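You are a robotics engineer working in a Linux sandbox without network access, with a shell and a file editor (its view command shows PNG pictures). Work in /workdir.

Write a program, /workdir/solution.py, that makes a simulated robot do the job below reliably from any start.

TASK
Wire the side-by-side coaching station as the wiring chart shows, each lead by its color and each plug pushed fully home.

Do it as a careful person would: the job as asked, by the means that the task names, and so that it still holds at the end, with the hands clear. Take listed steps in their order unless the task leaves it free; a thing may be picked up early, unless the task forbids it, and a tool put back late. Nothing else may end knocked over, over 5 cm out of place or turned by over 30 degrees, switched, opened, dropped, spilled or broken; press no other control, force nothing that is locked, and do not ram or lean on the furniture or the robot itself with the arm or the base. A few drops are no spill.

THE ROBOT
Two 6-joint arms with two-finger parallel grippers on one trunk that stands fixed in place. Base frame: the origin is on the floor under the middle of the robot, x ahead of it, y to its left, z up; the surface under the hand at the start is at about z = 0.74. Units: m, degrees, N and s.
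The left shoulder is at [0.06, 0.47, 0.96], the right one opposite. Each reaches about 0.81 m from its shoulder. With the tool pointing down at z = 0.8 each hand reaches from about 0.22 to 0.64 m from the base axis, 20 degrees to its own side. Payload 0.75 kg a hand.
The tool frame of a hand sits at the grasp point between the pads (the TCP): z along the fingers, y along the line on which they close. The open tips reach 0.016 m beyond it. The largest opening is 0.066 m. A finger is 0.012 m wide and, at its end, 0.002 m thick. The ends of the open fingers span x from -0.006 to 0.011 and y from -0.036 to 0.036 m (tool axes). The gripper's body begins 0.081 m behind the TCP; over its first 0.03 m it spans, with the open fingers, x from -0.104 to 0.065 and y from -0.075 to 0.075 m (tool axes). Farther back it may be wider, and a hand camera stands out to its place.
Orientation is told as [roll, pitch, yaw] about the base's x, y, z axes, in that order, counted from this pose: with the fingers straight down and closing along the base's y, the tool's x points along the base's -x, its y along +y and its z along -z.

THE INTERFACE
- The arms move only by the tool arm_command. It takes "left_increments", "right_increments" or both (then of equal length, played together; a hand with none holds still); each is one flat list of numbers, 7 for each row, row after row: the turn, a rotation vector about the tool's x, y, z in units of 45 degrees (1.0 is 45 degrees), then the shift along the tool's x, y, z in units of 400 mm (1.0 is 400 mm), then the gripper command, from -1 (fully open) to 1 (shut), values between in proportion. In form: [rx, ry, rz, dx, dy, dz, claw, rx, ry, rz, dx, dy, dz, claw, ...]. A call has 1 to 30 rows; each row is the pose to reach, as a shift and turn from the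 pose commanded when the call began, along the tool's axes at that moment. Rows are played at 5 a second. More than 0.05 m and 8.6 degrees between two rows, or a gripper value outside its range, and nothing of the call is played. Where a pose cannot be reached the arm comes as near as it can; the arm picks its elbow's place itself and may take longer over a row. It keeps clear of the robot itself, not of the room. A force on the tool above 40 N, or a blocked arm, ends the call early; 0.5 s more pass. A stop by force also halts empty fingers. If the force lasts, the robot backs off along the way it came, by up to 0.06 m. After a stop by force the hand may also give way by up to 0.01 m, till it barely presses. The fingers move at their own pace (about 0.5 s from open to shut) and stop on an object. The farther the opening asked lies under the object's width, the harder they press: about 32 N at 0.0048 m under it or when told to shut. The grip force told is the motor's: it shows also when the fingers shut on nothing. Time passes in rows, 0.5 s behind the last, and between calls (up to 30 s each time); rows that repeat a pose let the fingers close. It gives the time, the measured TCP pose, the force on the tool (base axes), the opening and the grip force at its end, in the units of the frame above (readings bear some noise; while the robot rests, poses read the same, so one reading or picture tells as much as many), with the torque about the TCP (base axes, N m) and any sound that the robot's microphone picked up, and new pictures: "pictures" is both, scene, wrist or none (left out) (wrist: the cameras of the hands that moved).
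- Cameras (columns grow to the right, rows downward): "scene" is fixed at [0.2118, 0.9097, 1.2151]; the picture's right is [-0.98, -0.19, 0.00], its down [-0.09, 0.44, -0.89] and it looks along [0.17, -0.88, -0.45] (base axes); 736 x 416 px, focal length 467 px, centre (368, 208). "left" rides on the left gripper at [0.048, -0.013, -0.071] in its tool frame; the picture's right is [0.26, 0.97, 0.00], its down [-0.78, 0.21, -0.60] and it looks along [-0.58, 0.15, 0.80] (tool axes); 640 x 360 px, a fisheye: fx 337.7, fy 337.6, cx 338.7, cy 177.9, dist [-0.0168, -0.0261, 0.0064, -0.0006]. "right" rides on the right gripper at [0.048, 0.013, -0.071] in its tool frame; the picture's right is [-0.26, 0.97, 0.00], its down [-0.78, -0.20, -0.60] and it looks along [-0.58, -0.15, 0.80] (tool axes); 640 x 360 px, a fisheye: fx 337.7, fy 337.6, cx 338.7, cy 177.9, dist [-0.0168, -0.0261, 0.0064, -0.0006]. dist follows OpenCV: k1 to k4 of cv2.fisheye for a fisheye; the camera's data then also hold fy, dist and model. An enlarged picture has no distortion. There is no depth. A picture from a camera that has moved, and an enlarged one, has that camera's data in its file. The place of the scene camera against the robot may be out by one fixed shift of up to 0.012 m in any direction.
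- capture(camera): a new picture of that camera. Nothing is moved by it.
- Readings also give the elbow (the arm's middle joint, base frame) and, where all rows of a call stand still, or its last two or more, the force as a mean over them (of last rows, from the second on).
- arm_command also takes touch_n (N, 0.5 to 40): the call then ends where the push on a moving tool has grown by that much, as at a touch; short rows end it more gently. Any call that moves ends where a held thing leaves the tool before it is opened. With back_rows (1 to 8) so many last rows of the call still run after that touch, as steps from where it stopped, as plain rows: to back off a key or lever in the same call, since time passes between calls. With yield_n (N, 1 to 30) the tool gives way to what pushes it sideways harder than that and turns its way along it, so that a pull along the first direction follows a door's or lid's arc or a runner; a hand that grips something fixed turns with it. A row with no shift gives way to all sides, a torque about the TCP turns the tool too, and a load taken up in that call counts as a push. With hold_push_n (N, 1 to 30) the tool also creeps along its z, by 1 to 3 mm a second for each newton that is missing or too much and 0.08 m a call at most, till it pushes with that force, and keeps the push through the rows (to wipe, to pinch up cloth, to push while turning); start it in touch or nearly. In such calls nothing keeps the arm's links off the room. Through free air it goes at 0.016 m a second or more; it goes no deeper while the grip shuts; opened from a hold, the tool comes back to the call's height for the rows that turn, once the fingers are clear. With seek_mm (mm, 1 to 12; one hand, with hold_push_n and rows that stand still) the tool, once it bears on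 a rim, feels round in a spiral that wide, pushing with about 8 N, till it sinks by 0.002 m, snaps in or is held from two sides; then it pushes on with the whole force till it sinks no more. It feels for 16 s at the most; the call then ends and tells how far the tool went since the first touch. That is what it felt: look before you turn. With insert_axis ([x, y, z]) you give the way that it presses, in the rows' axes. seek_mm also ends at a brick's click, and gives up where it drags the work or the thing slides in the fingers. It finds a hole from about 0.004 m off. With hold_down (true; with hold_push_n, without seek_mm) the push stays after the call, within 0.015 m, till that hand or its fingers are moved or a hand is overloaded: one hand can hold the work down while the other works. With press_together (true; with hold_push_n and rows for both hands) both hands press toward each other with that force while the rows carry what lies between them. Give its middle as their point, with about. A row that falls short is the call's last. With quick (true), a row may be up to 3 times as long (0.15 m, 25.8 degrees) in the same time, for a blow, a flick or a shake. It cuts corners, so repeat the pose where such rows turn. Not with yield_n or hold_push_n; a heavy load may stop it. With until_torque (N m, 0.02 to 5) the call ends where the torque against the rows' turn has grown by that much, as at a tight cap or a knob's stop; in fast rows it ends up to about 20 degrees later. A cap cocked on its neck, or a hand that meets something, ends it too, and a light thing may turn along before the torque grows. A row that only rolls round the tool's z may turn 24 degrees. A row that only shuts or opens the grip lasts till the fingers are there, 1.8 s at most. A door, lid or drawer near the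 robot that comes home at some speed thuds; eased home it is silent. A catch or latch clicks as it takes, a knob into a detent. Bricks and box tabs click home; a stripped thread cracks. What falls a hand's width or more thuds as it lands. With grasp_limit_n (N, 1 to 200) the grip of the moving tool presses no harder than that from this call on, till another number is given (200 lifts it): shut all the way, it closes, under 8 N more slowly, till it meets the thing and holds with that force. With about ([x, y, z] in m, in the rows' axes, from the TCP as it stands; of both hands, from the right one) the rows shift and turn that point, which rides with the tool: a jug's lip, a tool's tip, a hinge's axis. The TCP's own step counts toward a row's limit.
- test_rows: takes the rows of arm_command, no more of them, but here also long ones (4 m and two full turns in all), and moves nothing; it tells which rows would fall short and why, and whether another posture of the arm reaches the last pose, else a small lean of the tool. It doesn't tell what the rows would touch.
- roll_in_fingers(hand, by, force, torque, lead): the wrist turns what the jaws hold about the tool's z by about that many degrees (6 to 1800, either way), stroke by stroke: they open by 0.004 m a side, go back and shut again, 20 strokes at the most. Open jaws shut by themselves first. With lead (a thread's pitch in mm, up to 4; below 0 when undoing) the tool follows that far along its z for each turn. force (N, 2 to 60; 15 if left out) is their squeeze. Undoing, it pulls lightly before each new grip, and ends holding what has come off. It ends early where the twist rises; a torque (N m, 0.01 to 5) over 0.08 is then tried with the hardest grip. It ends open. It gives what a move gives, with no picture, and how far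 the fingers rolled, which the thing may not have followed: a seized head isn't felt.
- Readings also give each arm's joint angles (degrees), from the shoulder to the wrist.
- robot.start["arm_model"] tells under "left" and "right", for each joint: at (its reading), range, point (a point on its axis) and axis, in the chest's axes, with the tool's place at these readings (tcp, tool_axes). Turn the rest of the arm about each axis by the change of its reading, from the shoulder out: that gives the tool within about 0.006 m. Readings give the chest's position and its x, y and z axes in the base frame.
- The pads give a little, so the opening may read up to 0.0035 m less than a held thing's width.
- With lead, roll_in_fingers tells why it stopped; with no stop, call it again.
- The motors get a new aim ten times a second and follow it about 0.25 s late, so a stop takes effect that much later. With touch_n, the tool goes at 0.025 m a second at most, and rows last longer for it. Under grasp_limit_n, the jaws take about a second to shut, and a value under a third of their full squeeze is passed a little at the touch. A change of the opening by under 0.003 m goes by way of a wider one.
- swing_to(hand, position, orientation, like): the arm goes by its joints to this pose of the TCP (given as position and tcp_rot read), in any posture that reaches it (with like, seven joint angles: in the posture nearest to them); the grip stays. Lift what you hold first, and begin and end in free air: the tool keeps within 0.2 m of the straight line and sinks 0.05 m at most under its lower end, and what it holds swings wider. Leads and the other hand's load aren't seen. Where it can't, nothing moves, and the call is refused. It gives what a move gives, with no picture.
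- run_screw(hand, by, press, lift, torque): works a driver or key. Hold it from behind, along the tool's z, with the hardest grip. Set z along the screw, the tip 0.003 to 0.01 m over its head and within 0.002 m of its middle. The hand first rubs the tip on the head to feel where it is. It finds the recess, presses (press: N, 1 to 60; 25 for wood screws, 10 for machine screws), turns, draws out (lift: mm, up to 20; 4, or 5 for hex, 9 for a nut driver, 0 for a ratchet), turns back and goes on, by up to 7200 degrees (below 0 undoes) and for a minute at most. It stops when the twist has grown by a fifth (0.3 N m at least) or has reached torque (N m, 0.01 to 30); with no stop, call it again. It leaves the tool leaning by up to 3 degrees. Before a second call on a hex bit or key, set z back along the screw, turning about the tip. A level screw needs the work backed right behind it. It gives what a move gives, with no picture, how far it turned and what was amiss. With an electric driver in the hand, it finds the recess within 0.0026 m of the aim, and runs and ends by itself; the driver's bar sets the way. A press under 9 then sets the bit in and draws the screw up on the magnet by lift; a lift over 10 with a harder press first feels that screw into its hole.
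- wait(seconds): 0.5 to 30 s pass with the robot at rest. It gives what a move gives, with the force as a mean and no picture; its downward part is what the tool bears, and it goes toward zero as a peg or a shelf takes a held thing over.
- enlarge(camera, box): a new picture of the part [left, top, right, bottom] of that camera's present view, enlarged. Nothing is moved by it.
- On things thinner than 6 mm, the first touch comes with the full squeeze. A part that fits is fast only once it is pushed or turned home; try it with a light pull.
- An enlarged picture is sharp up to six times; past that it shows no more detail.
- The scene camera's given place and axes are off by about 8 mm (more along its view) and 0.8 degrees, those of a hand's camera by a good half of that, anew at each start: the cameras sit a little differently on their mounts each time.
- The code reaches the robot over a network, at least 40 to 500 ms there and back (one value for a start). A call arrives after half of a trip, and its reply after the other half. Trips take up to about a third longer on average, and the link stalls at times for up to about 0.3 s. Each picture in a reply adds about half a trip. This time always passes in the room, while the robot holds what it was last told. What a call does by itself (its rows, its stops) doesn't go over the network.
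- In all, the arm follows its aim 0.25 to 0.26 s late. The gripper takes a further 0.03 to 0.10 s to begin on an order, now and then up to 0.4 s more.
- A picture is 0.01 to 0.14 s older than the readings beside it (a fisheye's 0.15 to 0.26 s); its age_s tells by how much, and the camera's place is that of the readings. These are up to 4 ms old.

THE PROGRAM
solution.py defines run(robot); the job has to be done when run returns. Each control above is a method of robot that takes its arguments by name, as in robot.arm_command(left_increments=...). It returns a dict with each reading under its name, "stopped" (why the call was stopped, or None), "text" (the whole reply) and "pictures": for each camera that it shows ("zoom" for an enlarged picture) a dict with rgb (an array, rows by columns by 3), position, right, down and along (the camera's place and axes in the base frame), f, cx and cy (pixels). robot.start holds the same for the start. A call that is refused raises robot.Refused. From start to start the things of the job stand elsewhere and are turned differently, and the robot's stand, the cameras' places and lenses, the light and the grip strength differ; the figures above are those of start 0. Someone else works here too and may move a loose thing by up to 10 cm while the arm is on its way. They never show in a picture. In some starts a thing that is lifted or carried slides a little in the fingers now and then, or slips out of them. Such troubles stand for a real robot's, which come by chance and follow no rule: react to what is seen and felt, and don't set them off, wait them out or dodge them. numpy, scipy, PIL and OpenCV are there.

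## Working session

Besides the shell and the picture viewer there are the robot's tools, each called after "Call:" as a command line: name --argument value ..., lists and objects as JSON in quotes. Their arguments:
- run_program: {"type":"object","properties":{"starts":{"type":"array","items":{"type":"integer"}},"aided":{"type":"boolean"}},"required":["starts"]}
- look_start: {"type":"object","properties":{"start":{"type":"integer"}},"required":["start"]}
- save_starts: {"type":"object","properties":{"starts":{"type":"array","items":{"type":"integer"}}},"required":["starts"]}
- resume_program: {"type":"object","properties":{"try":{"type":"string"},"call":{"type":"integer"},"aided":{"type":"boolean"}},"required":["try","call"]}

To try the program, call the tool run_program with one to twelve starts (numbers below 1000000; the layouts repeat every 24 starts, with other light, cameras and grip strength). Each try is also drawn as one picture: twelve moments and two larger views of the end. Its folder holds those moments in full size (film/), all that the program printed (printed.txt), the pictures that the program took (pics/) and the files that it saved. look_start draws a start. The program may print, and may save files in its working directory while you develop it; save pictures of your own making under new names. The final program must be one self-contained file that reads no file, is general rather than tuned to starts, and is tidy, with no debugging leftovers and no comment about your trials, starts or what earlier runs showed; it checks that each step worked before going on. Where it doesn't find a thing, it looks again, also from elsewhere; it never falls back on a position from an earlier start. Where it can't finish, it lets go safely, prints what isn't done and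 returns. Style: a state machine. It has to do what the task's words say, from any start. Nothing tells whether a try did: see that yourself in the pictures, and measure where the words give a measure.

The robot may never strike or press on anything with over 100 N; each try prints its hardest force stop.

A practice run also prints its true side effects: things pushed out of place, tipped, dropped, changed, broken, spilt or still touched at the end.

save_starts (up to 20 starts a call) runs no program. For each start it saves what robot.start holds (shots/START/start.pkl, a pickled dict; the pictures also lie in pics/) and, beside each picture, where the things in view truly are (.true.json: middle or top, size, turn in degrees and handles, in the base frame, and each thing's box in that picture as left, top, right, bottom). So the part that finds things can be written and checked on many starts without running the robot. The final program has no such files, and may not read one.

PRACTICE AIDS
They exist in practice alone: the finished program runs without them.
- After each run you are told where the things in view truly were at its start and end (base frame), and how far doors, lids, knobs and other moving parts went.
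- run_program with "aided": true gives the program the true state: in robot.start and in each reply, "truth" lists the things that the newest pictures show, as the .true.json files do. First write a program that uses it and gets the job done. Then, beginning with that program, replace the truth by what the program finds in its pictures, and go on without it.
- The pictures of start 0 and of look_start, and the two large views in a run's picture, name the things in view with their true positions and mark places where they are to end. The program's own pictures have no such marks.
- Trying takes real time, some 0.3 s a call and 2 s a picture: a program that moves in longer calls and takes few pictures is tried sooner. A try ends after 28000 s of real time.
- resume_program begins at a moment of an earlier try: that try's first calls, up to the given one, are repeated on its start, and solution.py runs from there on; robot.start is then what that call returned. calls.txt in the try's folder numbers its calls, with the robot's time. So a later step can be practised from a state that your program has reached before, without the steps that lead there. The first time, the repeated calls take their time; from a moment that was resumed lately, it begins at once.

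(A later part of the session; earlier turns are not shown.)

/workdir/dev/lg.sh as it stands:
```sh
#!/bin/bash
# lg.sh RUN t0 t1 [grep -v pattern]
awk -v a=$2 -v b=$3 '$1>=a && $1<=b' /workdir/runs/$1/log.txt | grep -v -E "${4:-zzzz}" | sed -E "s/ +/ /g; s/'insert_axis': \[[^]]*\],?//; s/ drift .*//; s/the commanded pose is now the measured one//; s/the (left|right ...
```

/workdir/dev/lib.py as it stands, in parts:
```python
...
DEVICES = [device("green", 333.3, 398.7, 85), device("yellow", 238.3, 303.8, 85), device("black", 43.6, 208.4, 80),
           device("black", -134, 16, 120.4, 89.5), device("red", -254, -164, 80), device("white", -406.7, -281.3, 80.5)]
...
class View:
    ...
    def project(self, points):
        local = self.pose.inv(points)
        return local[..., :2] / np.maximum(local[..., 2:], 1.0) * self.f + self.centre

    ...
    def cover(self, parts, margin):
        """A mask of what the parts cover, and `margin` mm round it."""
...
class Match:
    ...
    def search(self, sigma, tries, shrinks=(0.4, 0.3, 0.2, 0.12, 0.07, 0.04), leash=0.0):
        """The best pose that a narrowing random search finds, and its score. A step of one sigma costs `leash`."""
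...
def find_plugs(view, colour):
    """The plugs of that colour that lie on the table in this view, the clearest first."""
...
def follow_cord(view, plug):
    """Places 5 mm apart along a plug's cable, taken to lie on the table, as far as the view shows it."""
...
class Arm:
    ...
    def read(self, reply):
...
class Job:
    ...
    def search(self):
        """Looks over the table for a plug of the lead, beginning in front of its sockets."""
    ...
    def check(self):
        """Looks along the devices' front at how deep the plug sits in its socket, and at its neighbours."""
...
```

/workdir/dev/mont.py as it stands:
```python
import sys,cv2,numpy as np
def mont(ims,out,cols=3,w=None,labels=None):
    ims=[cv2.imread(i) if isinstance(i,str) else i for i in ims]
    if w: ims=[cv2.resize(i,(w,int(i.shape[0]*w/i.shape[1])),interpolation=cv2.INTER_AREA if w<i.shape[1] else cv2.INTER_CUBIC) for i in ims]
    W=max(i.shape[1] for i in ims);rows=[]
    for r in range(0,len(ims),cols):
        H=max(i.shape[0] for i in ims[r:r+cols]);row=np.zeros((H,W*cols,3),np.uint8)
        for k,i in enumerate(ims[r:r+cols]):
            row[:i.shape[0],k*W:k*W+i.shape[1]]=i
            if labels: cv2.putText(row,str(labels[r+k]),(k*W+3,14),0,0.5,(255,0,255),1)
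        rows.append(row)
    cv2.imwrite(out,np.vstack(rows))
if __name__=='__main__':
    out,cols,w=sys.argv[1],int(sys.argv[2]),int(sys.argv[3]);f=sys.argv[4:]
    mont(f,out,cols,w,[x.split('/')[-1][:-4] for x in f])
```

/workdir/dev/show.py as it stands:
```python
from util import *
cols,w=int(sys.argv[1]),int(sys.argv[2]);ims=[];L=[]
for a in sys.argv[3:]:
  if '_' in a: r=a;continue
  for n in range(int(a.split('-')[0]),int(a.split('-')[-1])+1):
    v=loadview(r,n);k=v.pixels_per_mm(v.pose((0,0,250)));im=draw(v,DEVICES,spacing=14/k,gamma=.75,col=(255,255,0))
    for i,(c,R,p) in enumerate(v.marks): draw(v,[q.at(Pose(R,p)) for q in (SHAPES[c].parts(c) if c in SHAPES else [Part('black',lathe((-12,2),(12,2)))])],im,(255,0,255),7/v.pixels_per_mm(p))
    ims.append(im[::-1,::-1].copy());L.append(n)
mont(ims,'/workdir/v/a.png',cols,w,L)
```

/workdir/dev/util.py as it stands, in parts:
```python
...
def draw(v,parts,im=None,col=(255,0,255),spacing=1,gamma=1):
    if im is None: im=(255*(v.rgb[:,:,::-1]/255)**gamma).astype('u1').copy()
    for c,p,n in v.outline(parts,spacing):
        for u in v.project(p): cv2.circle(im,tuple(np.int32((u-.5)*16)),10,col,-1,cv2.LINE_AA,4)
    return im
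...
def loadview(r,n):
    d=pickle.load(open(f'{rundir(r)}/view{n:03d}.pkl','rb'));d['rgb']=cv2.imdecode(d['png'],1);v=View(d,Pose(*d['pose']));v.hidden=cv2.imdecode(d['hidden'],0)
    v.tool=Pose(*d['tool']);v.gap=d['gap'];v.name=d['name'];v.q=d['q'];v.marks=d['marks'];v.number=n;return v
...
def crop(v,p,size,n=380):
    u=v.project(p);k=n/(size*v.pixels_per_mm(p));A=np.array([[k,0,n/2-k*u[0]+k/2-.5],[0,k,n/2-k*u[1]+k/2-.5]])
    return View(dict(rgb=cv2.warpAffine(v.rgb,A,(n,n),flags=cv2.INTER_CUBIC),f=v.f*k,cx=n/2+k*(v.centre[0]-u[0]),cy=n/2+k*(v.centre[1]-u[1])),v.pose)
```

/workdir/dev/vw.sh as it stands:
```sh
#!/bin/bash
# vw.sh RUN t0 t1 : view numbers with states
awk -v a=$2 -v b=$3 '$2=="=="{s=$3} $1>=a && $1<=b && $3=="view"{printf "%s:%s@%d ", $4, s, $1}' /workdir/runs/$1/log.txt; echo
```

View /workdir/v/a.png

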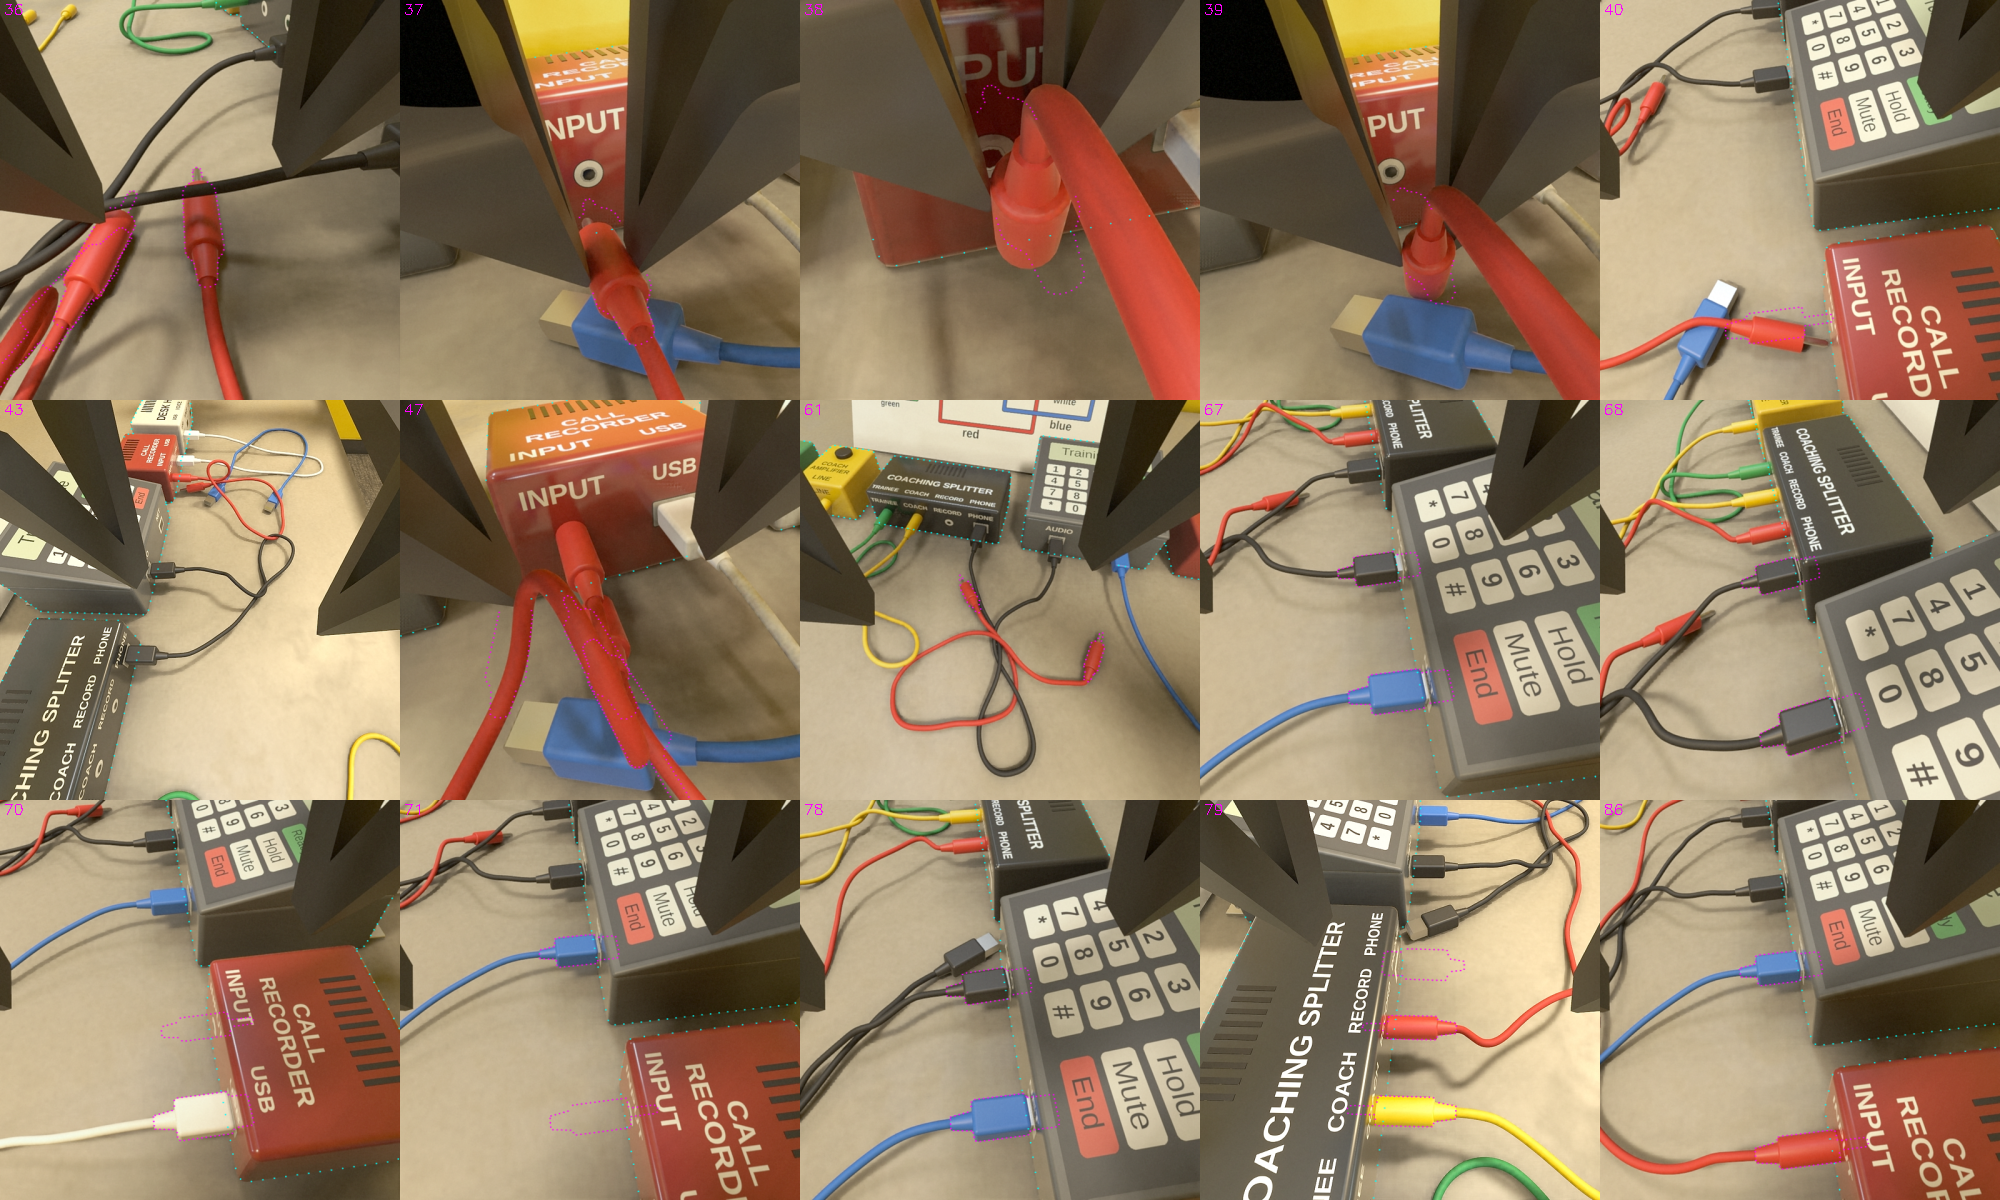

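```bash
cd /workdir; bash dev/vw.sh 012_start21 500 800; bash dev/lg.sh 012_start21 507 535 "learn|located|view|pose |TRUTH" | cut -c1-150;  bash dev/lg.sh 012_start21 564 590 "learn|located|view|pose |TRUTH|#" | cut -c1-150
```

```text
49:choose_cord@511 50:approach@520 51:search@543 52:search@546 53:choose_cord@550 54:choose_cord@552 55:choose_cord@555 56:choose_cord@557 57:choose_cord@559 58:choose_cord@561 59:choose_cord@564 60:approach@573 61:approach@586 62:search@593 63:search@597 64:search@601 65:search@606 66:search@613 67:search@617 68:approach@622 69:align@639 70:insert@667 71:align@669 72:insert@687 73:align@690 74:search@705 75:approach@715 76:approach@724 77:search@744 78:approach@751 79:search@775 80:search@778 81:search@782 82:search@787 83:search@795 

 507.0 #236 l [-22. 365.5 90.9] F [ 0.1 1.4 -3.1] gap 20.6 
 507.0 == choose green trainee amplifier LINE 0
 507.0 == choose_cord green trainee amplifier LINE 0
 507.0 !! drawing a plug out by its cable
 511.4 #237 l [-244. 333.9 212. ] F [ 1.9 -1.5 0.4] gap 66.1   [-0.68 0.57 -0.85 0.31 0.76 -0.51] [-1.79 0.23 -2.71]
 511.4 plug green [-249.16 384.09 6. ] 105.35 0.54 False
 511.4 cord left [-209.31 269.09 2. ] 121.26 lean 22.0 roll 15.0 False Tow(end=array([-247.81, 380.34, 6. ]), length=120.0)
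 511.4 == approach green trainee amplifier LINE 0.5
 519.5 #239 l [-190.1 265.3 70.8] F [-0.7 -0.5 1.3] gap 44.1 
 520.4 #240 l [-190.3 265.4 70.3] F [-0.4 -0.7 0.6] gap 44.1   [ 0.46 0.02 -0.19 0.46 -0.38 -0.17] [0.2 4.16 0.27]
 520.4 plug green [-251.52 387.4 6. ] 105.22 0.74 False
 520.4 refit score 0.69
 520.4 hindrance 0.02 -15.5
 520.4 == take green trainee amplifier LINE 0.5
 522.3 #242 l [-202.7 269.1 44.8] F [1.5 0.2 1.9] gap 17.1   [-0.12 0.28 -0.19 0.21 0.03 0.09] [-0.43 0.51 0.81]
 523.6 #243 l [-200.7 267.4 24.8] F [-1.4 0.6 1.9] gap 17.1   [-0.04 -0.28 0.5 0.13 -0.3 -0.3 ] [ 1.58 -1.15 -0.22]
 525.1 #244 l [-200.2 266.8 20.4] F [ 4. -1.4 11.9] gap 10.9   [-0.01 0.03 0.47 0.12 -0.28 -0.22] [ 2.36 -1.65 0.94]
 526.4 #245 l [-200.5 266.7 19.7] F [ 2.7 -0.3 8.4] gap 2.4 
 526.4 aloft 1.44 2.4
 528.1 #246 l [-188.9 260.2 69.8] F [-1.9 0.6 -1.6] gap 2.1   [-0.09 -0.37 0.6 -0.27 -0.22 -0.19] [ 1.33 -2.69 -0.18]
 528.1 == weigh_up green trainee amplifier LINE 0.5
 528.1 == put_down green trainee amplifier LINE 0.5
 530.9 #247 l [-90.8 188.3 29.4] F [-0.6 1.3 2.1] gap 2.1   [ 0.22 -0.75 -0.28 0.17 0.42 -0.24] [-0.89 3.48 -6.09]
 532.0 #248 l [-89.8 185.1 21.7] F [-4.4 4.7 6.7] gap 2.1   [-0.09 0.07 0.09 0.23 -0.34 -0.02] [0.03 0.24 1.14]
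 532.0 == let_go green trainee amplifier LINE 0.75
 533.4 #249 l [-88.4 184.6 21.6] F [-4. 4.9 7.3] gap 17.8 
 535.0 #250 l [-87.2 177.2 62.8] F [-0.5 0.1 -2.7] gap 18.2 
 535.0 == choose green trainee amplifier LINE 0.75
 535.0 == search green trainee amplifier LINE 0.75
  [-0.07 0.18 0.05 -0.08 -0.15 -0.01] [-0.45 -0.26 0.59]
 564.3 plug green [-238.05 438.83 6. ] 86.48 0.44 False
 564.3 == choose green trainee amplifier LINE 4.25
 564.3 grasp left [-205.47 21.27 6.5 ] 126.61 lean 22.0 roll 30.0 False 3.12
 564.3 == approach black splitter PHONE 0  [-0.18 -1.1 -0.22 0.51 0.05 -0.24] [-2.69 3.83 -9.9 ]
 573.7 refit score 0.0
 573.7 !! it does not lie as it was seen
 573.7 == choose black splitter PHONE 0.25
 573.7 grasp left [-166.32 49.46 6.5 ] 126.11 lean 22.0 roll -15.0 False 2.12
 573.7 == approach black splitter PHONE 0.25  [ 0.01 -0.63 -0.03 0.26 -0.21 0.32] [-0.04 2.62 -4.6 ]
 586.5 refit score -0.0
 586.5 !! it does not lie as it was seen
 586.5 == choose black splitter PHONE 0.5
 586.5 == search black splitter PHONE 0.5
```

```bash
cd /workdir/dev; python show.py 5 400 012_start21 49 50 53 60 61 62 67 68 69 74 75 76 77 78 79
```

```text
(no output)
```

View /workdir/v/a.png

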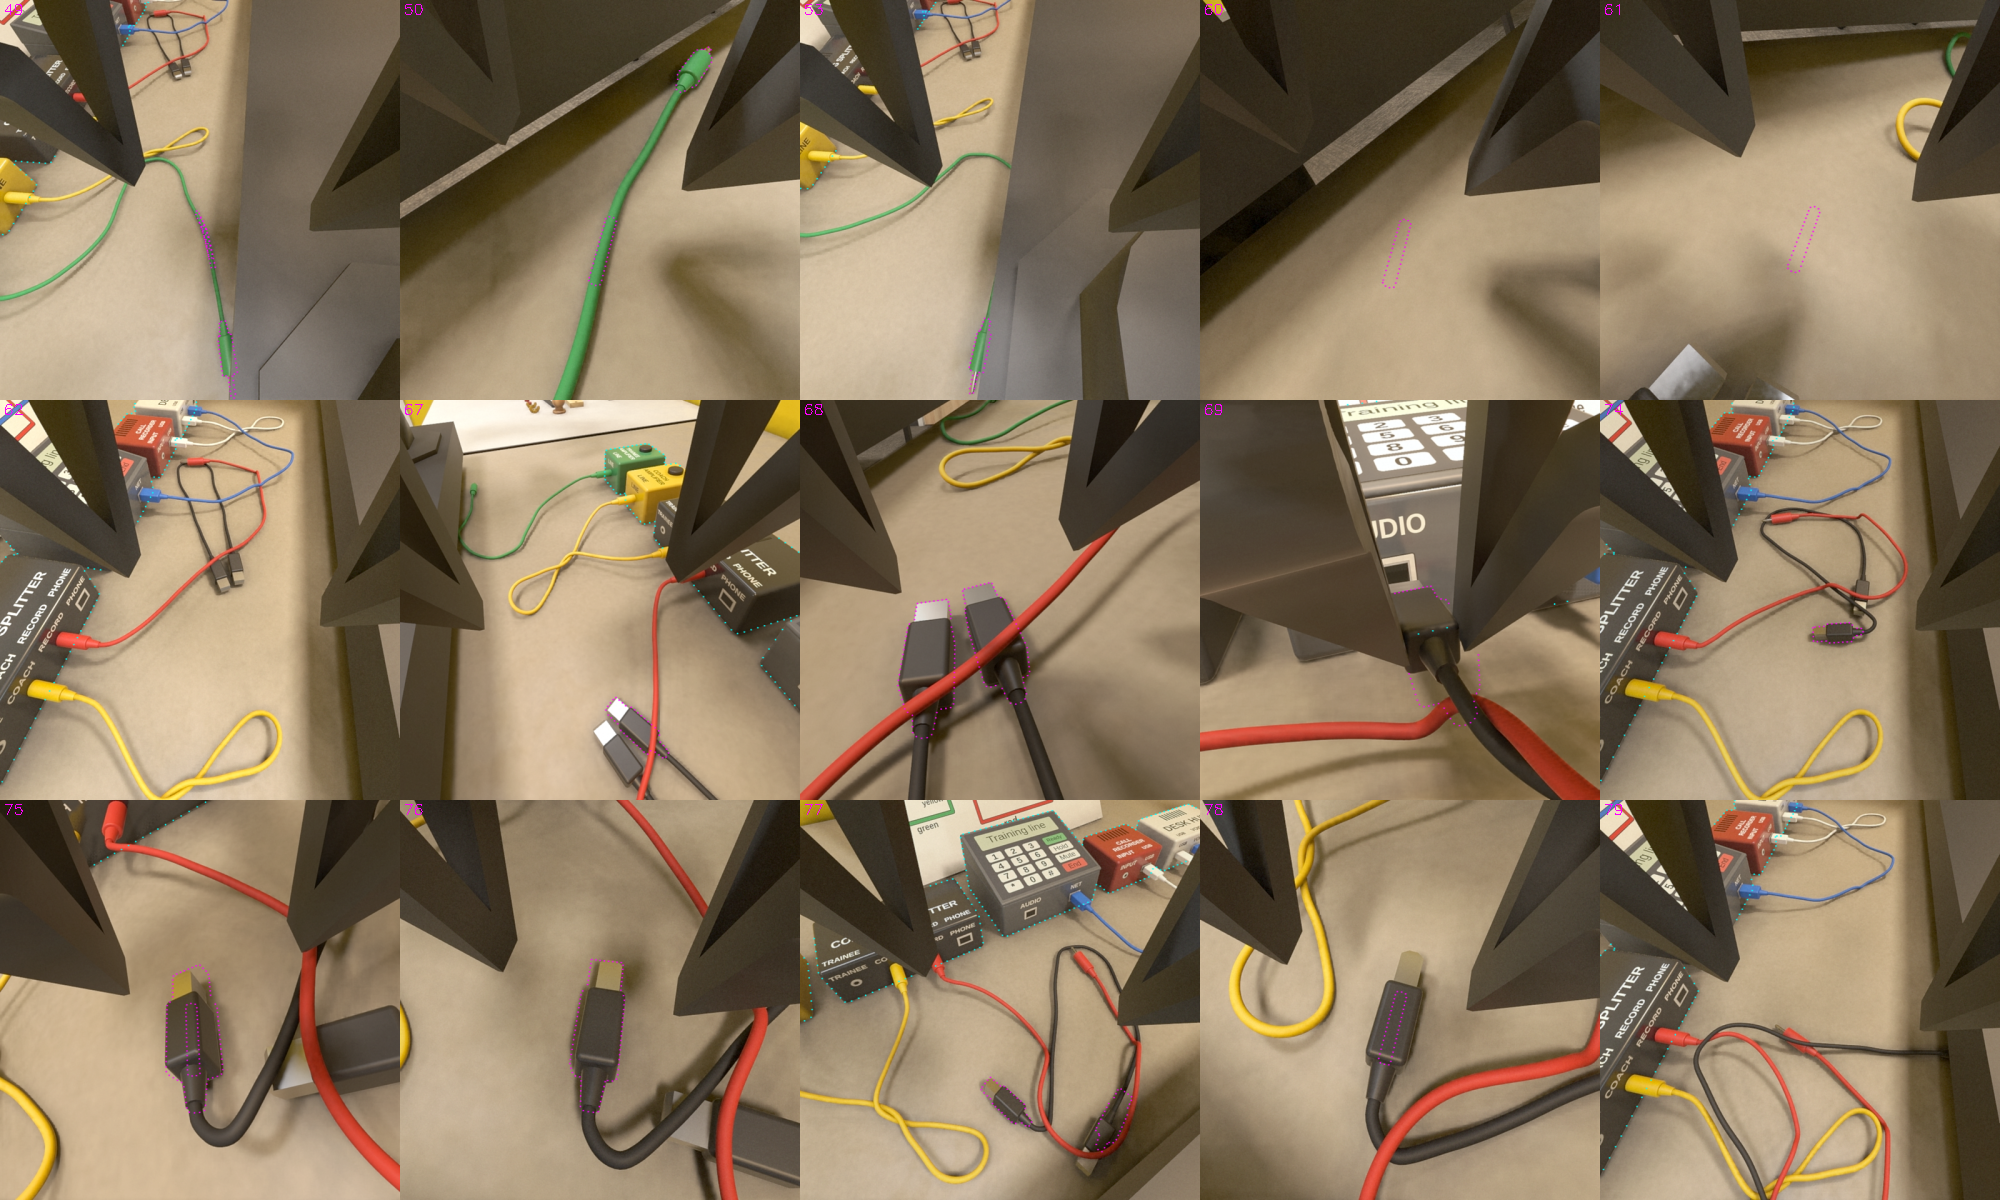

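```bash
cd /workdir
bash dev/vw.sh 012_start15 556 800;  bash dev/vw.sh 012_start22 60 352; bash dev/vw.sh 012_start22 640 830
```

```text
50:approach@561 51:approach@572 52:align@587 53:search@602 54:choose_cord@612 55:approach@619 56:search@642 57:choose_cord@651 58:approach@655 59:choose_cord@678 60:approach@688 61:approach@699 62:search@726 63:approach@733 64:approach@756 65:search@763 66:approach@768 67:search@795 
17:survey@60 18:approach@70 19:align@84 20:search@94 21:approach@101 22:align@113 23:choose_cord@132 24:approach@143 25:search@160 26:choose_cord@168 27:choose_cord@170 28:approach@178 29:choose_cord@184 30:approach@191 31:approach@197 32:align@209 33:approach@229 34:align@242 35:insert@256 36:align@257 37:insert@279 38:align@281 39:insert@302 40:align@304 41:search@314 42:choose_cord@318 43:choose_cord@320 44:approach@328 45:choose_cord@338 46:approach@343 
72:choose_cord@655 73:search@658 74:search@661 75:search@668 76:choose_cord@672 77:approach@678 78:search@698 79:choose_cord@706 80:approach@713 81:search@730 82:approach@739 83:approach@757 84:search@761 85:search@764 86:search@771 87:search@779 88:search@787 89:approach@796 90:align@807 91:search@824 92:choose_cord@827 
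```

```bash
cd /workdir/dev; python show.py 6 333 012_start15 53 56 59 61 63 66 012_start22 20 24 25 28 33 34 41 44 46 72 78 82
```

```text
(no output)
```

View /workdir/v/a.png

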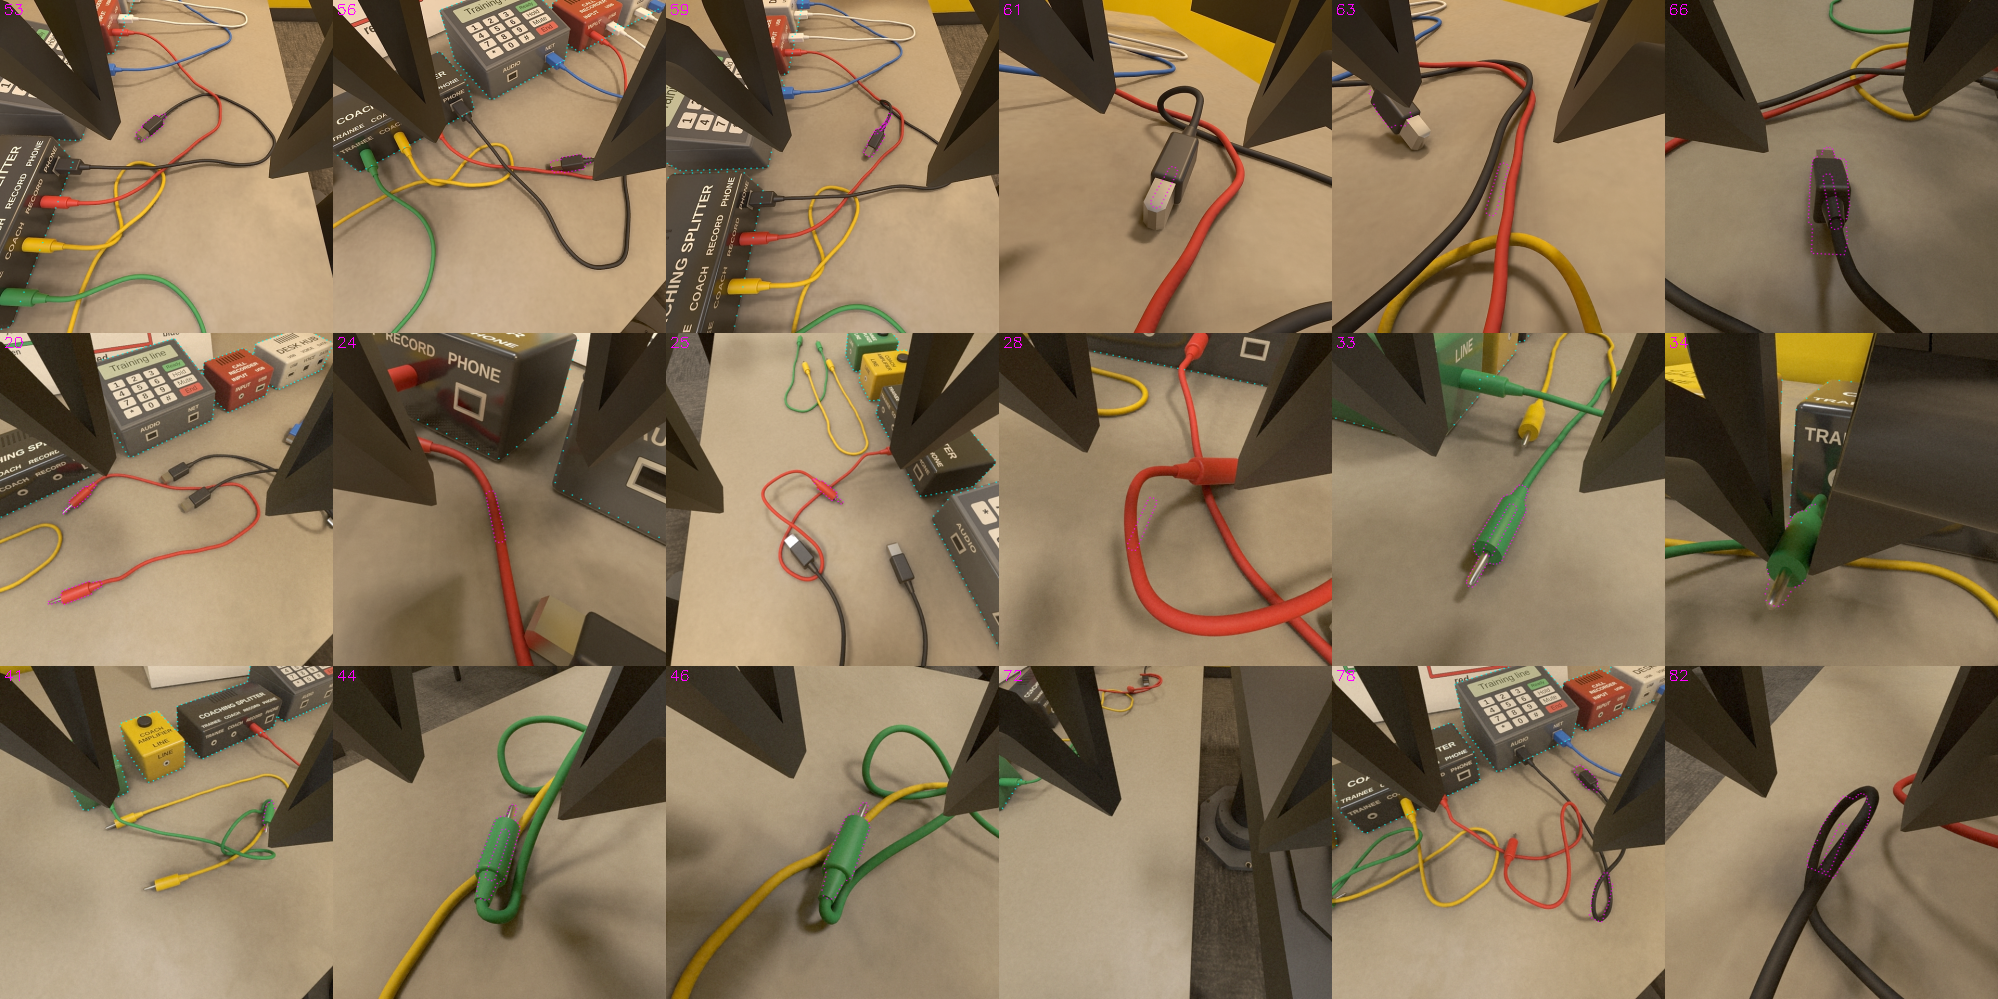

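```bash
cd /workdir
grep -h " seat " runs/012*/log.txt | awk '{$1="";$2="";print}' | sed -E 's/ +/ /g' | tr '\n' ';' | fold -w 220; echo; bash dev/lg.sh 012_start0 838 851 "learn|located|view|pose |TRUTH" | cut -c1-150; bash dev/lg.sh 012_start4 448 470 "learn|located|view|plug" | cut -c1-150; grep -h "heard" runs/012*/log.txt | sed -E 's/.*heard: //' | cut -c1-40 | sort | uniq -c
```

```text
 0.09 [-12.67 0.58 0.15] recorder INPUT; 0.63 [ 0.14 -0.19 -0.66] trainee amplifier LINE; 0.59 [ 0.24 -0.19 -0.04] coach amplifier LINE; 0.52 [ 0.39 -0.08 -0.38] splitter TRAINEE; 0.59 [ 0.36 -0.14 -0.35] splitter COACH;
 0.6 [ 0.38 -0.16 -0.15] splitter RECORD; 0.47 [-0.29 -0.09 -0.64] splitter PHONE; 0.61 [-2.81 -0.08 -0.78] console AUDIO; 0.59 [-2.48 0.51 -0.11] console AUDIO; 0.51 [-1.18 0.57 -0.28] console NET; 0.51 [-0.52 0.28 -0.2
2] splitter PHONE; 0.49 [-1.06 -0.21 -0.44] console AUDIO; 0.47 [ 0.35 0.45 -0.4 ] hub USB; 0.45 [ 0.09 0.41 -0.37] hub VOICE; 0.49 [ 0.27 0.17 -0.33] recorder USB; -0.01 [7.78 0.39 0.25] recorder INPUT; -0.02 [-0.71 0.3
6 0.13] recorder INPUT; 0.59 [-1.25 0.26 -0.36] console NET; 0.47 [0.44 0.26 0.04] hub USB; 0.45 [ 0.16 0.31 -0.25] hub VOICE; 0.5 [ 0.17 0.31 -0.92] recorder USB; 0.6 [ 0.04 0.37 -0.52] recorder INPUT; 0.38 [-0.35 -0.09
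 -0.32] console AUDIO; 0.51 [-1.01 0.24 -0.27] console NET; -0.01 [-4.4 -0.26 0.18] splitter PHONE; 0.59 [ 0.33 0.23 -0.23] splitter COACH; 0.59 [ 0.29 -0.01 -0.34] splitter RECORD; 0.61 [ 0.17 -0.15 -0.64] trainee ampli
fier LINE; 0.6 [ 0.33 -0.18 -0.1 ] coach amplifier LINE; 0.52 [ 1.56 0. -0.21] splitter TRAINEE; 0.6 [ 0.1 -0.18 -0.16] splitter COACH; 0.59 [ 0.04 -0.33 0.05] splitter RECORD; 0.53 [-0.52 -0.4 -0.39] console AUDIO; 0.45
 [ 0.03 0.41 -0.07] splitter PHONE; 0.59 [-1.41 0.35 -0.44] console NET; 0.61 [ 0. 0.09 -0.6 ] recorder INPUT; 0.63 [-1.72 -0.38 -0.2 ] coach amplifier LINE; 0.66 [-2.56 0. -0.65] trainee amplifier LINE; 0.63 [-1.58 -0.3
1 -0.23] coach amplifier LINE; 0.63 [ 0.13 -0.16 -0.52] trainee amplifier LINE; 0.58 [ 0.75 0.22 -0.12] recorder INPUT; 0.54 [-1.76 0.29 -0.53] recorder USB; 0.57 [ 0.4 0.31 -0.3 ] recorder INPUT; 0.56 [-0.51 0.29 -0.86]
 recorder USB; 0.47 [ 0.19 0.43 -0.31] hub VOICE; 0.52 [ 0.32 0.25 -0.73] hub USB; -0.01 [ 7.76 -0.57 -0.24] recorder INPUT; 0.43 [-0.51 -0.45 -0.52] recorder USB; -0.02 [-0.73 -0.19 -0.03] recorder INPUT; 0.53 [ 0.19 -0
.34 -0.48] console NET; 0.66 [-2.83 -0.14 -0.5 ] coach amplifier LINE; 0.6 [-0.56 -0.23 -0.58] coach amplifier LINE; 0.59 [-0.67 -0.24 -0.4 ] coach amplifier LINE; -0.01 [-0.1 -0.04 0.01] trainee amplifier LINE; 0.64 [-6
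.24 -0.26 -0.45] splitter RECORD; 0.68 [-8.37 -0.09 -0.87] splitter RECORD; 0.58 [ 1.46 0.24 -0.23] splitter RECORD; 0.12 [-15.2 0.48 -0.08] hub VOICE;

 838.7 #369 r [-89.1 45.4 64.1] F [0.6 2.3 1.8] gap 43.9   [ 0.08 0.11 -0.93 0.94 0.07 -0.18] [ 0.5 -5.37 -3.92]
 838.7 plug red [-76.64 60.32 6. ] 31.16 0.58 False
 838.7 hindrance 0.29 -15.5
 838.7 == take red recorder INPUT 5.75
 841.4 #371 r [-79.4 56.7 39.2] F [-3.4 -6.5 1.6] gap 25.0   [-0.02 -0.25 -0.02 0.43 -0.26 -0.03] [ 0.12 -1.9 -2.77]
 842.6 #372 r [-78.7 58. 22.3] F [-2.1 -4.2 1. ] gap 25.0   [-0.02 -0.24 0.37 0.37 -0.48 -0.22] [ 0.82 -0.66 -0.67]
 843.9 #373 r [-79.1 58.7 18.2] F [0.9 2. 4.1] gap 19.0   [-0.02 -0.07 0.03 0.29 0.07 -0.29] [ 0.48 0.03 -0.33]
 845.8 #374 r [-78.4 59.3 18.2] F [1.5 2.8 8.9] gap 10.7 
 845.8 aloft 0.17 10.7
 848.0 #375 r [-80.2 47.2 58.5] F [ 13.5 10.6 -10.3] gap 11.1   [ 0.86 -0.95 -0.18 0.85 0.98 -0.05] [ 8.93 -5.59 -9.56]
 848.0 == weigh_up red recorder INPUT 5.75
 848.0 == carry red recorder INPUT 5.75
 849.5 == recover red recorder INPUT 6.75
 851.0 #377 r [-85.6 12.8 74.5] F [ 3.2 5.4 -2.2] gap 10.9 
 851.0 == put_down red recorder INPUT 6.75

 453.1 #185 r [ -99.6 -139.5 68.1] F [0.8 0.3 1.5] gap 44.0   [-0.21 -0.38 0.77 0.08 -0.45 -0.45] [-0.13 2.85 0.03]
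 453.1 pose hover [ -85.1 -119.29 6. ] [-0.25 0.48 58.36]
 453.1 hindrance 0.01 -15.5
 453.1 == take blue console NET 1.5
 455.3 #187 r [ -92.9 -132.4 41.6] F [-4. -3.6 1.2] gap 28.0   [-0.02 -0.47 0.95 0.17 -0.82 -0.2 ] [ 0.92 1.02 -0.39]
 456.7 #188 r [ -94. -132.3 24.1] F [1.3 1.3 0.7] gap 28.0   [ 0. 0.14 -0.16 -0.5 0.31 0.72] [-0.16 1.07 1.04]
 458.1 #189 r [ -94.1 -133.2 18.7] F [-4.1 -4. 1.5] gap 22.1   [ 0.01 0.03 -0.05 -0.24 0.04 0.15] [-0.26 0.26 0.17]
 459.4 #190 r [ -93.6 -132.2 19.1] F [-2.3 -2.4 0.8] gap 14.0 
 459.4 pose gripped [ -84.98 -118. 6.51] [ 0.39 -0.23 58.5 ]
 459.4 aloft 0.67 14.0
 461.3 #191 r [ -99.4 -144.5 69. ] F [ 3.9 3.7 -2.8] gap 14.0   [ 0.28 0.38 -0.63 -0.83 0.48 0.74] [ 0.26 -1.51 0.98]
 461.3 == weigh_up blue console NET 1.5
 461.3 == put_down blue console NET 1.5
      2 pop
      1 pop | stopped in row 4 (right hand): the
      1 pop | stopped in row 6 (left hand): the 
     36 snap | stopped in row 6 (left hand): it 
     29 snap | stopped in row 6 (right hand): it
```

```bash
cd /workdir; grep "heard: pop" runs/012*/log.txt | cut -c1-120; bash dev/vw.sh 012_start15 380 410; bash dev/vw.sh 012_start21 360 383; cd dev; cat > z.py <<'E'
from util import *
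ims=[];L=[]
for a in sys.argv[1:]:
    r,n,y=a.split(',');v=loadview(r,int(n));c=crop(v,np.array([-8,float(y),28]),50,330)
    im=draw(c,DEVICES,spacing=4,gamma=.7,col=(255,255,0));ims.append(im[::-1,::-1].copy());L.append(n+' '+y)
mont(ims,'/workdir/v/a.png',6,330,L)
E
python z.py 012_start0,67,-24 012_start0,68,-24 012_start0,78,-24 012_start0,67,-94 012_start0,86,-94 012_start0,68,66
```

```text
runs/012_start0/log.txt: 541.3   #228 r [-135.8   89.5   25. ] F [-1.9 -4.8  1.5] gap 10.4  heard: pop
runs/012_start0/log.txt: 849.5   #376 r [-76.1  15.   48.2] F [-2.8 -4.8 -1.2] gap 10.9  heard: pop | stopped in row 4 (
runs/012_start21/log.txt: 433.5   #200 r [-161.6 -221.9   38.6] F [1.2 2.3 2. ] gap 5.3  heard: pop
runs/012_start3/log.txt: 875.7   #354 l [-143.3  310.4   72.5] F [-2.2  0.5  0.5] gap 2.7  heard: pop | stopped in row 6
37:check@382 38:check@409 
37:check@362 38:check@382 
```

View /workdir/v/a.png

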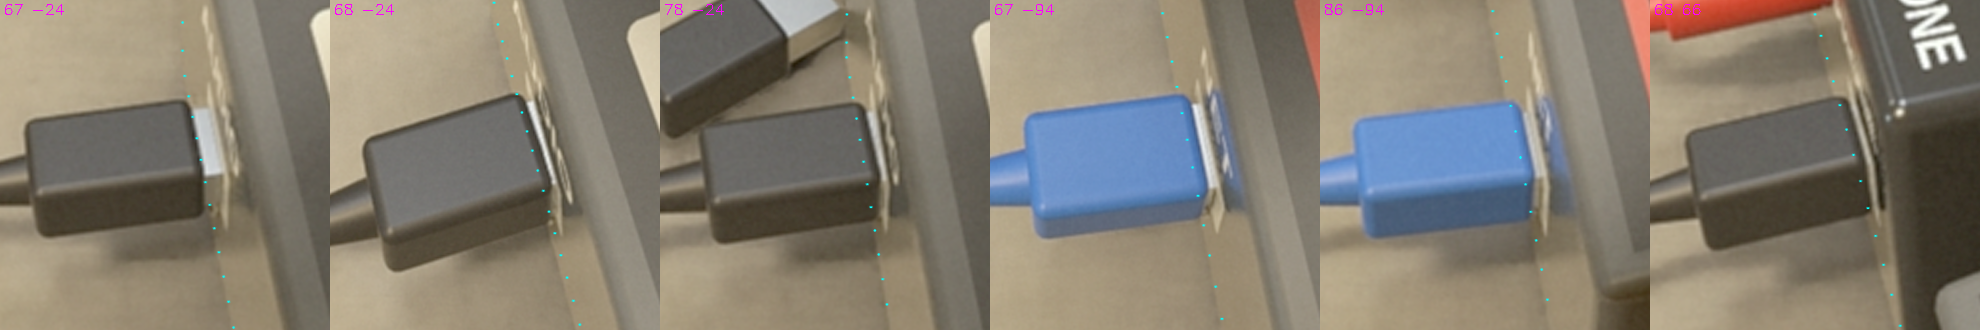

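```bash
cd /workdir
cat > /tmp/a.py <<'E'
import re,glob
for d in sorted(glob.glob('/workdir/runs/012*'))[:3]:
    L=open(d+'/log.txt').read().split('\n');print(d[-8:])
    for i,l in enumerate(L):
        if '== insert' in l: name=' '.join(l.split()[3:-1])[:24]
        if 'heard: snap' in l:
            o=[]
            for m in L[i:i+12]:
                g=re.search(r'#\d+ [lr] \[(.*?)\] F \[(.*?)\] gap ([\d.]+)',m)
                if g:
                    p=[float(x) for x in g[1].split()];F=[float(x) for x in g[2].split()]
                    if not o: p0=p
                    o.append('(%.1f %.1f %.1f F%.0f,%.0f)'%(p[0]-p0[0],p[1]-p0[1],p[2]-p0[2],F[0],F[2]))
                    if float(g[3])>17: break
            print(' ',name.ljust(25),*o)
E
python /tmp/a.py; cat dev/t6.py | head -30
```

```text
2_start0
  white recorder USB        (0.0 0.0 0.0 F-5,6) (1.1 -0.5 0.3 F2,0)
  white hub USB             (0.0 0.0 0.0 F-3,5) (0.8 0.5 0.2 F1,0)
  black splitter PHONE      (0.0 0.0 0.0 F-2,6) (-0.2 -0.2 -0.7 F2,0)
  black console AUDIO       (0.0 0.0 0.0 F-2,3) (-0.6 0.0 -0.1 F-2,-1)
  green trainee amplifier   (0.0 0.0 0.0 F-3,9) (0.0 -0.5 0.0 F-1,4)
  green splitter TRAINEE    (0.0 0.0 0.0 F-0,3) (-0.1 0.3 0.0 F2,-1)
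  red recorder INPUT        (0.0 0.0 0.0 F-3,4) (1.3 -0.8 0.2 F1,0)
  yellow coach amplifier L  (0.0 0.0 0.0 F-2,4) (0.1 0.5 0.1 F-1,1)
  yellow splitter COACH     (0.0 0.0 0.0 F-3,0) (0.2 -0.8 0.2 F2,-1)
  blue console NET          (0.0 0.0 0.0 F-3,4) (1.1 -0.8 0.3 F-1,0)
  blue hub VOICE            (0.0 0.0 0.0 F-2,3) (0.5 -0.7 0.5 F1,0)
  red splitter RECORD       (0.0 0.0 0.0 F-1,7) (0.1 -0.2 -0.1 F2,0)
  red recorder INPUT        (0.0 0.0 0.0 F-4,3) (-0.7 0.0 -0.5 F-0,-0)
  black splitter PHONE      (0.0 0.0 0.0 F2,6) (-0.5 0.1 -1.4 F2,-0)
_start15
  yellow coach amplifier L  (0.0 0.0 0.0 F-3,3) (0.2 0.4 0.1 F2,-0)
  yellow splitter COACH     (0.0 0.0 0.0 F-1,3) (0.1 -0.3 0.0 F-1,1)
  red splitter RECORD       (0.0 0.0 0.0 F-4,2) (-0.2 0.1 0.1 F-2,-0)
  red recorder INPUT        (0.0 0.0 0.0 F-4,2) (0.8 0.6 0.1 F2,-1)
  blue hub VOICE            (0.0 0.0 0.0 F-0,6) (-0.3 0.4 0.0 F2,0)
  blue console NET          (0.0 0.0 0.0 F-1,6) (0.4 -0.1 0.0 F2,0)
  green trainee amplifier   (0.0 0.0 0.0 F-2,6) (0.4 -0.2 0.2 F2,0)
  green splitter TRAINEE    (0.0 0.0 0.0 F-4,4) (-0.1 0.0 0.1 F-1,0)
  white hub USB             (0.0 0.0 0.0 F-7,7) (0.0 0.1 0.1 F1,0)
  white recorder USB        (0.0 0.0 0.0 F-2,6) (0.2 -0.3 0.1 F0,-0)
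  black splitter PHONE      (0.0 0.0 0.0 F-0,2) (-0.3 0.6 -0.5 F0,-0)
  black console AUDIO       (0.0 0.0 0.0 F-3,0) (-0.3 -0.3 0.0 F-3,1)
_start21
  red splitter RECORD       (0.0 0.0 0.0 F-3,1) (0.8 0.2 0.3 F0,0)
  red recorder INPUT        (0.0 0.0 0.0 F-2,1) (0.3 0.5 0.0 F1,0)
  yellow coach amplifier L  (0.0 0.0 0.0 F-4,1) (-0.8 -0.3 0.0 F-0,-0)
  yellow splitter COACH     (0.0 0.0 0.0 F-2,2) (1.1 0.0 0.5 F1,-1)
  blue console NET          (0.0 0.0 0.0 F-2,4) (-0.1 0.0 0.0 F-0,0)
  blue hub VOICE            (0.0 0.0 0.0 F-2,9) (0.1 -0.2 0.1 F0,-1)
  white recorder USB        (0.0 0.0 0.0 F-2,3) (-0.1 0.0 0.0 F-1,0)
  white hub USB             (0.0 0.0 0.0 F-4,8) (-0.4 0.4 -0.1 F-0,2)
  green trainee amplifier   (0.0 0.0 0.0 F-2,6) (-0.2 -0.3 0.0 F1,-0)
from util import *
st=pickle.load(open('dev/stations.pkl','rb'))
W={'green':(0,2),'yellow':(1,3),'red':(4,8),'black':(5,6),'blue':(7,11),'white':(9,10)}
class R: pass
for s in range(24):
    S=station(s) if s in ST else Pose(p=np.r_[st[s].p[:2],740]);r=R();r.start=pickle.load(open(f'shots/{s}/start.pkl','rb'));arms=[Arm(r,n,S) for n in ('left','right')];T=Table();o=[];t0=time.time()
    for t in sorted(true_plugs(s),key=lambda t:t['name']):
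        c=t['name'].split()[0];P=S.inv@Pose(turn((t['yaw']+90)*DEG*Z),np.array(t['centre'])*1000)@Pose(p=(11,0,0));p=Plug(c,P,1);w=c[0] if c!='black' else 'k'
        for k in W[c]:
            g=T.direct_grasp(arms,p,SOCKETS[k])
            if not g:
                g=T.any_grasp(arms,p);w+=' !'+(f'{g.arm.name[0]}{g.lean/DEG:.0f}/{g.roll/DEG:.0f}{"b"*g.backward}' if g else 'NONE')
            elif g.cost>1.5: w+=f' {g.arm.name[0]}{g.lean/DEG:.0f}/{g.roll/DEG:.0f}:{g.cost:.1f}'
            else: w+=' .'
        if w[1:]!=' . .': o.append(w)
    print(s,int(S.p[0]),' | '.join(o),round(time.time()-t0))
```

```bash
cd /workdir/dev; cat > t10.py <<'E'
from util import *
ims=[]
for r,n,cs in (('011_start0',17,('green','yellow')),('011_start21',14,('black','red')),('012_start21',49,('green',)),('012_start21',51,('green',)),('012_start21',52,('green',))):
    v=loadview(r,n);v.built=v.cover(DEVICES,2.0);im=draw(v,[],gamma=.8)
    for c in cs:
        for p in find_plugs(v,c)[:1]:
            path=follow_cord(v,p);print(r,n,c,p.middle,5*len(path),path[-1])
            for u in v.project(path): cv2.circle(im,tuple(np.int32(u)),2,(255,0,255),-1)
    ims.append(im[::-1,::-1].copy())
mont(ims,'/workdir/v/a.png',5,400,list(range(len(ims))))
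E
python t10.py; cd ..;  bash dev/lg.sh 012_start21 535 547 "learn|located|view" | cut -c1-150
```

```text
011_start0 17 green [-193.4   461.17    6.  ] 400 [-120.29  411.22    2.  ]
011_start0 17 yellow [-159.63  344.18    6.  ] 400 [-218.39  286.12    2.  ]
011_start21 14 black [-166.93   49.48    6.5 ] 400 [-162.93  -40.06    2.  ]
011_start21 14 red [-92.4   32.31   6.  ] 375 [-15.9  -51.62   2.  ]
012_start21 49 green [-249.16  384.09    6.  ] 230 [-125.77  190.25    2.  ]
012_start21 51 green [ -2.29 359.87   6.  ] 280 [-238.65  249.64    2.  ]
012_start21 52 green [-239.01  438.14    6.  ] 400 [-68.03 333.24   2.  ]

 535.0 #250 l [-87.2 177.2 62.8] F [-0.5 0.1 -2.7] gap 18.2 
 535.0 == choose green trainee amplifier LINE 0.75
 535.0 == search green trainee amplifier LINE 0.75
 542.1 #251 l [-150.6 378.8 214.8] F [3.4 0.1 0.3] gap 66.1 
 543.3 #252 l [-150.8 378.9 214.7] F [ 2.9 -1.2 0.3] gap 66.1   [ 0.22 0.42 0.01 -0.58 0.14 0.55] [ 0.57 -1.07 1.87]
 546.7 #254 l [-152.3 566.7 212.6] F [-2.5 -1.2 -1.6] gap 66.1   [ 0.02 0.08 -0.19 -0.67 -0.48 0.25] [-0.94 -3.25 -0.28]
 546.7 plug green [-239.01 438.14 6. ] 85.86 0.71 False
 546.7 == choose green trainee amplifier LINE 0.75
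 546.7 == choose_cord green trainee amplifier LINE 0.75
 546.7 !! drawing a plug out by its cable
```

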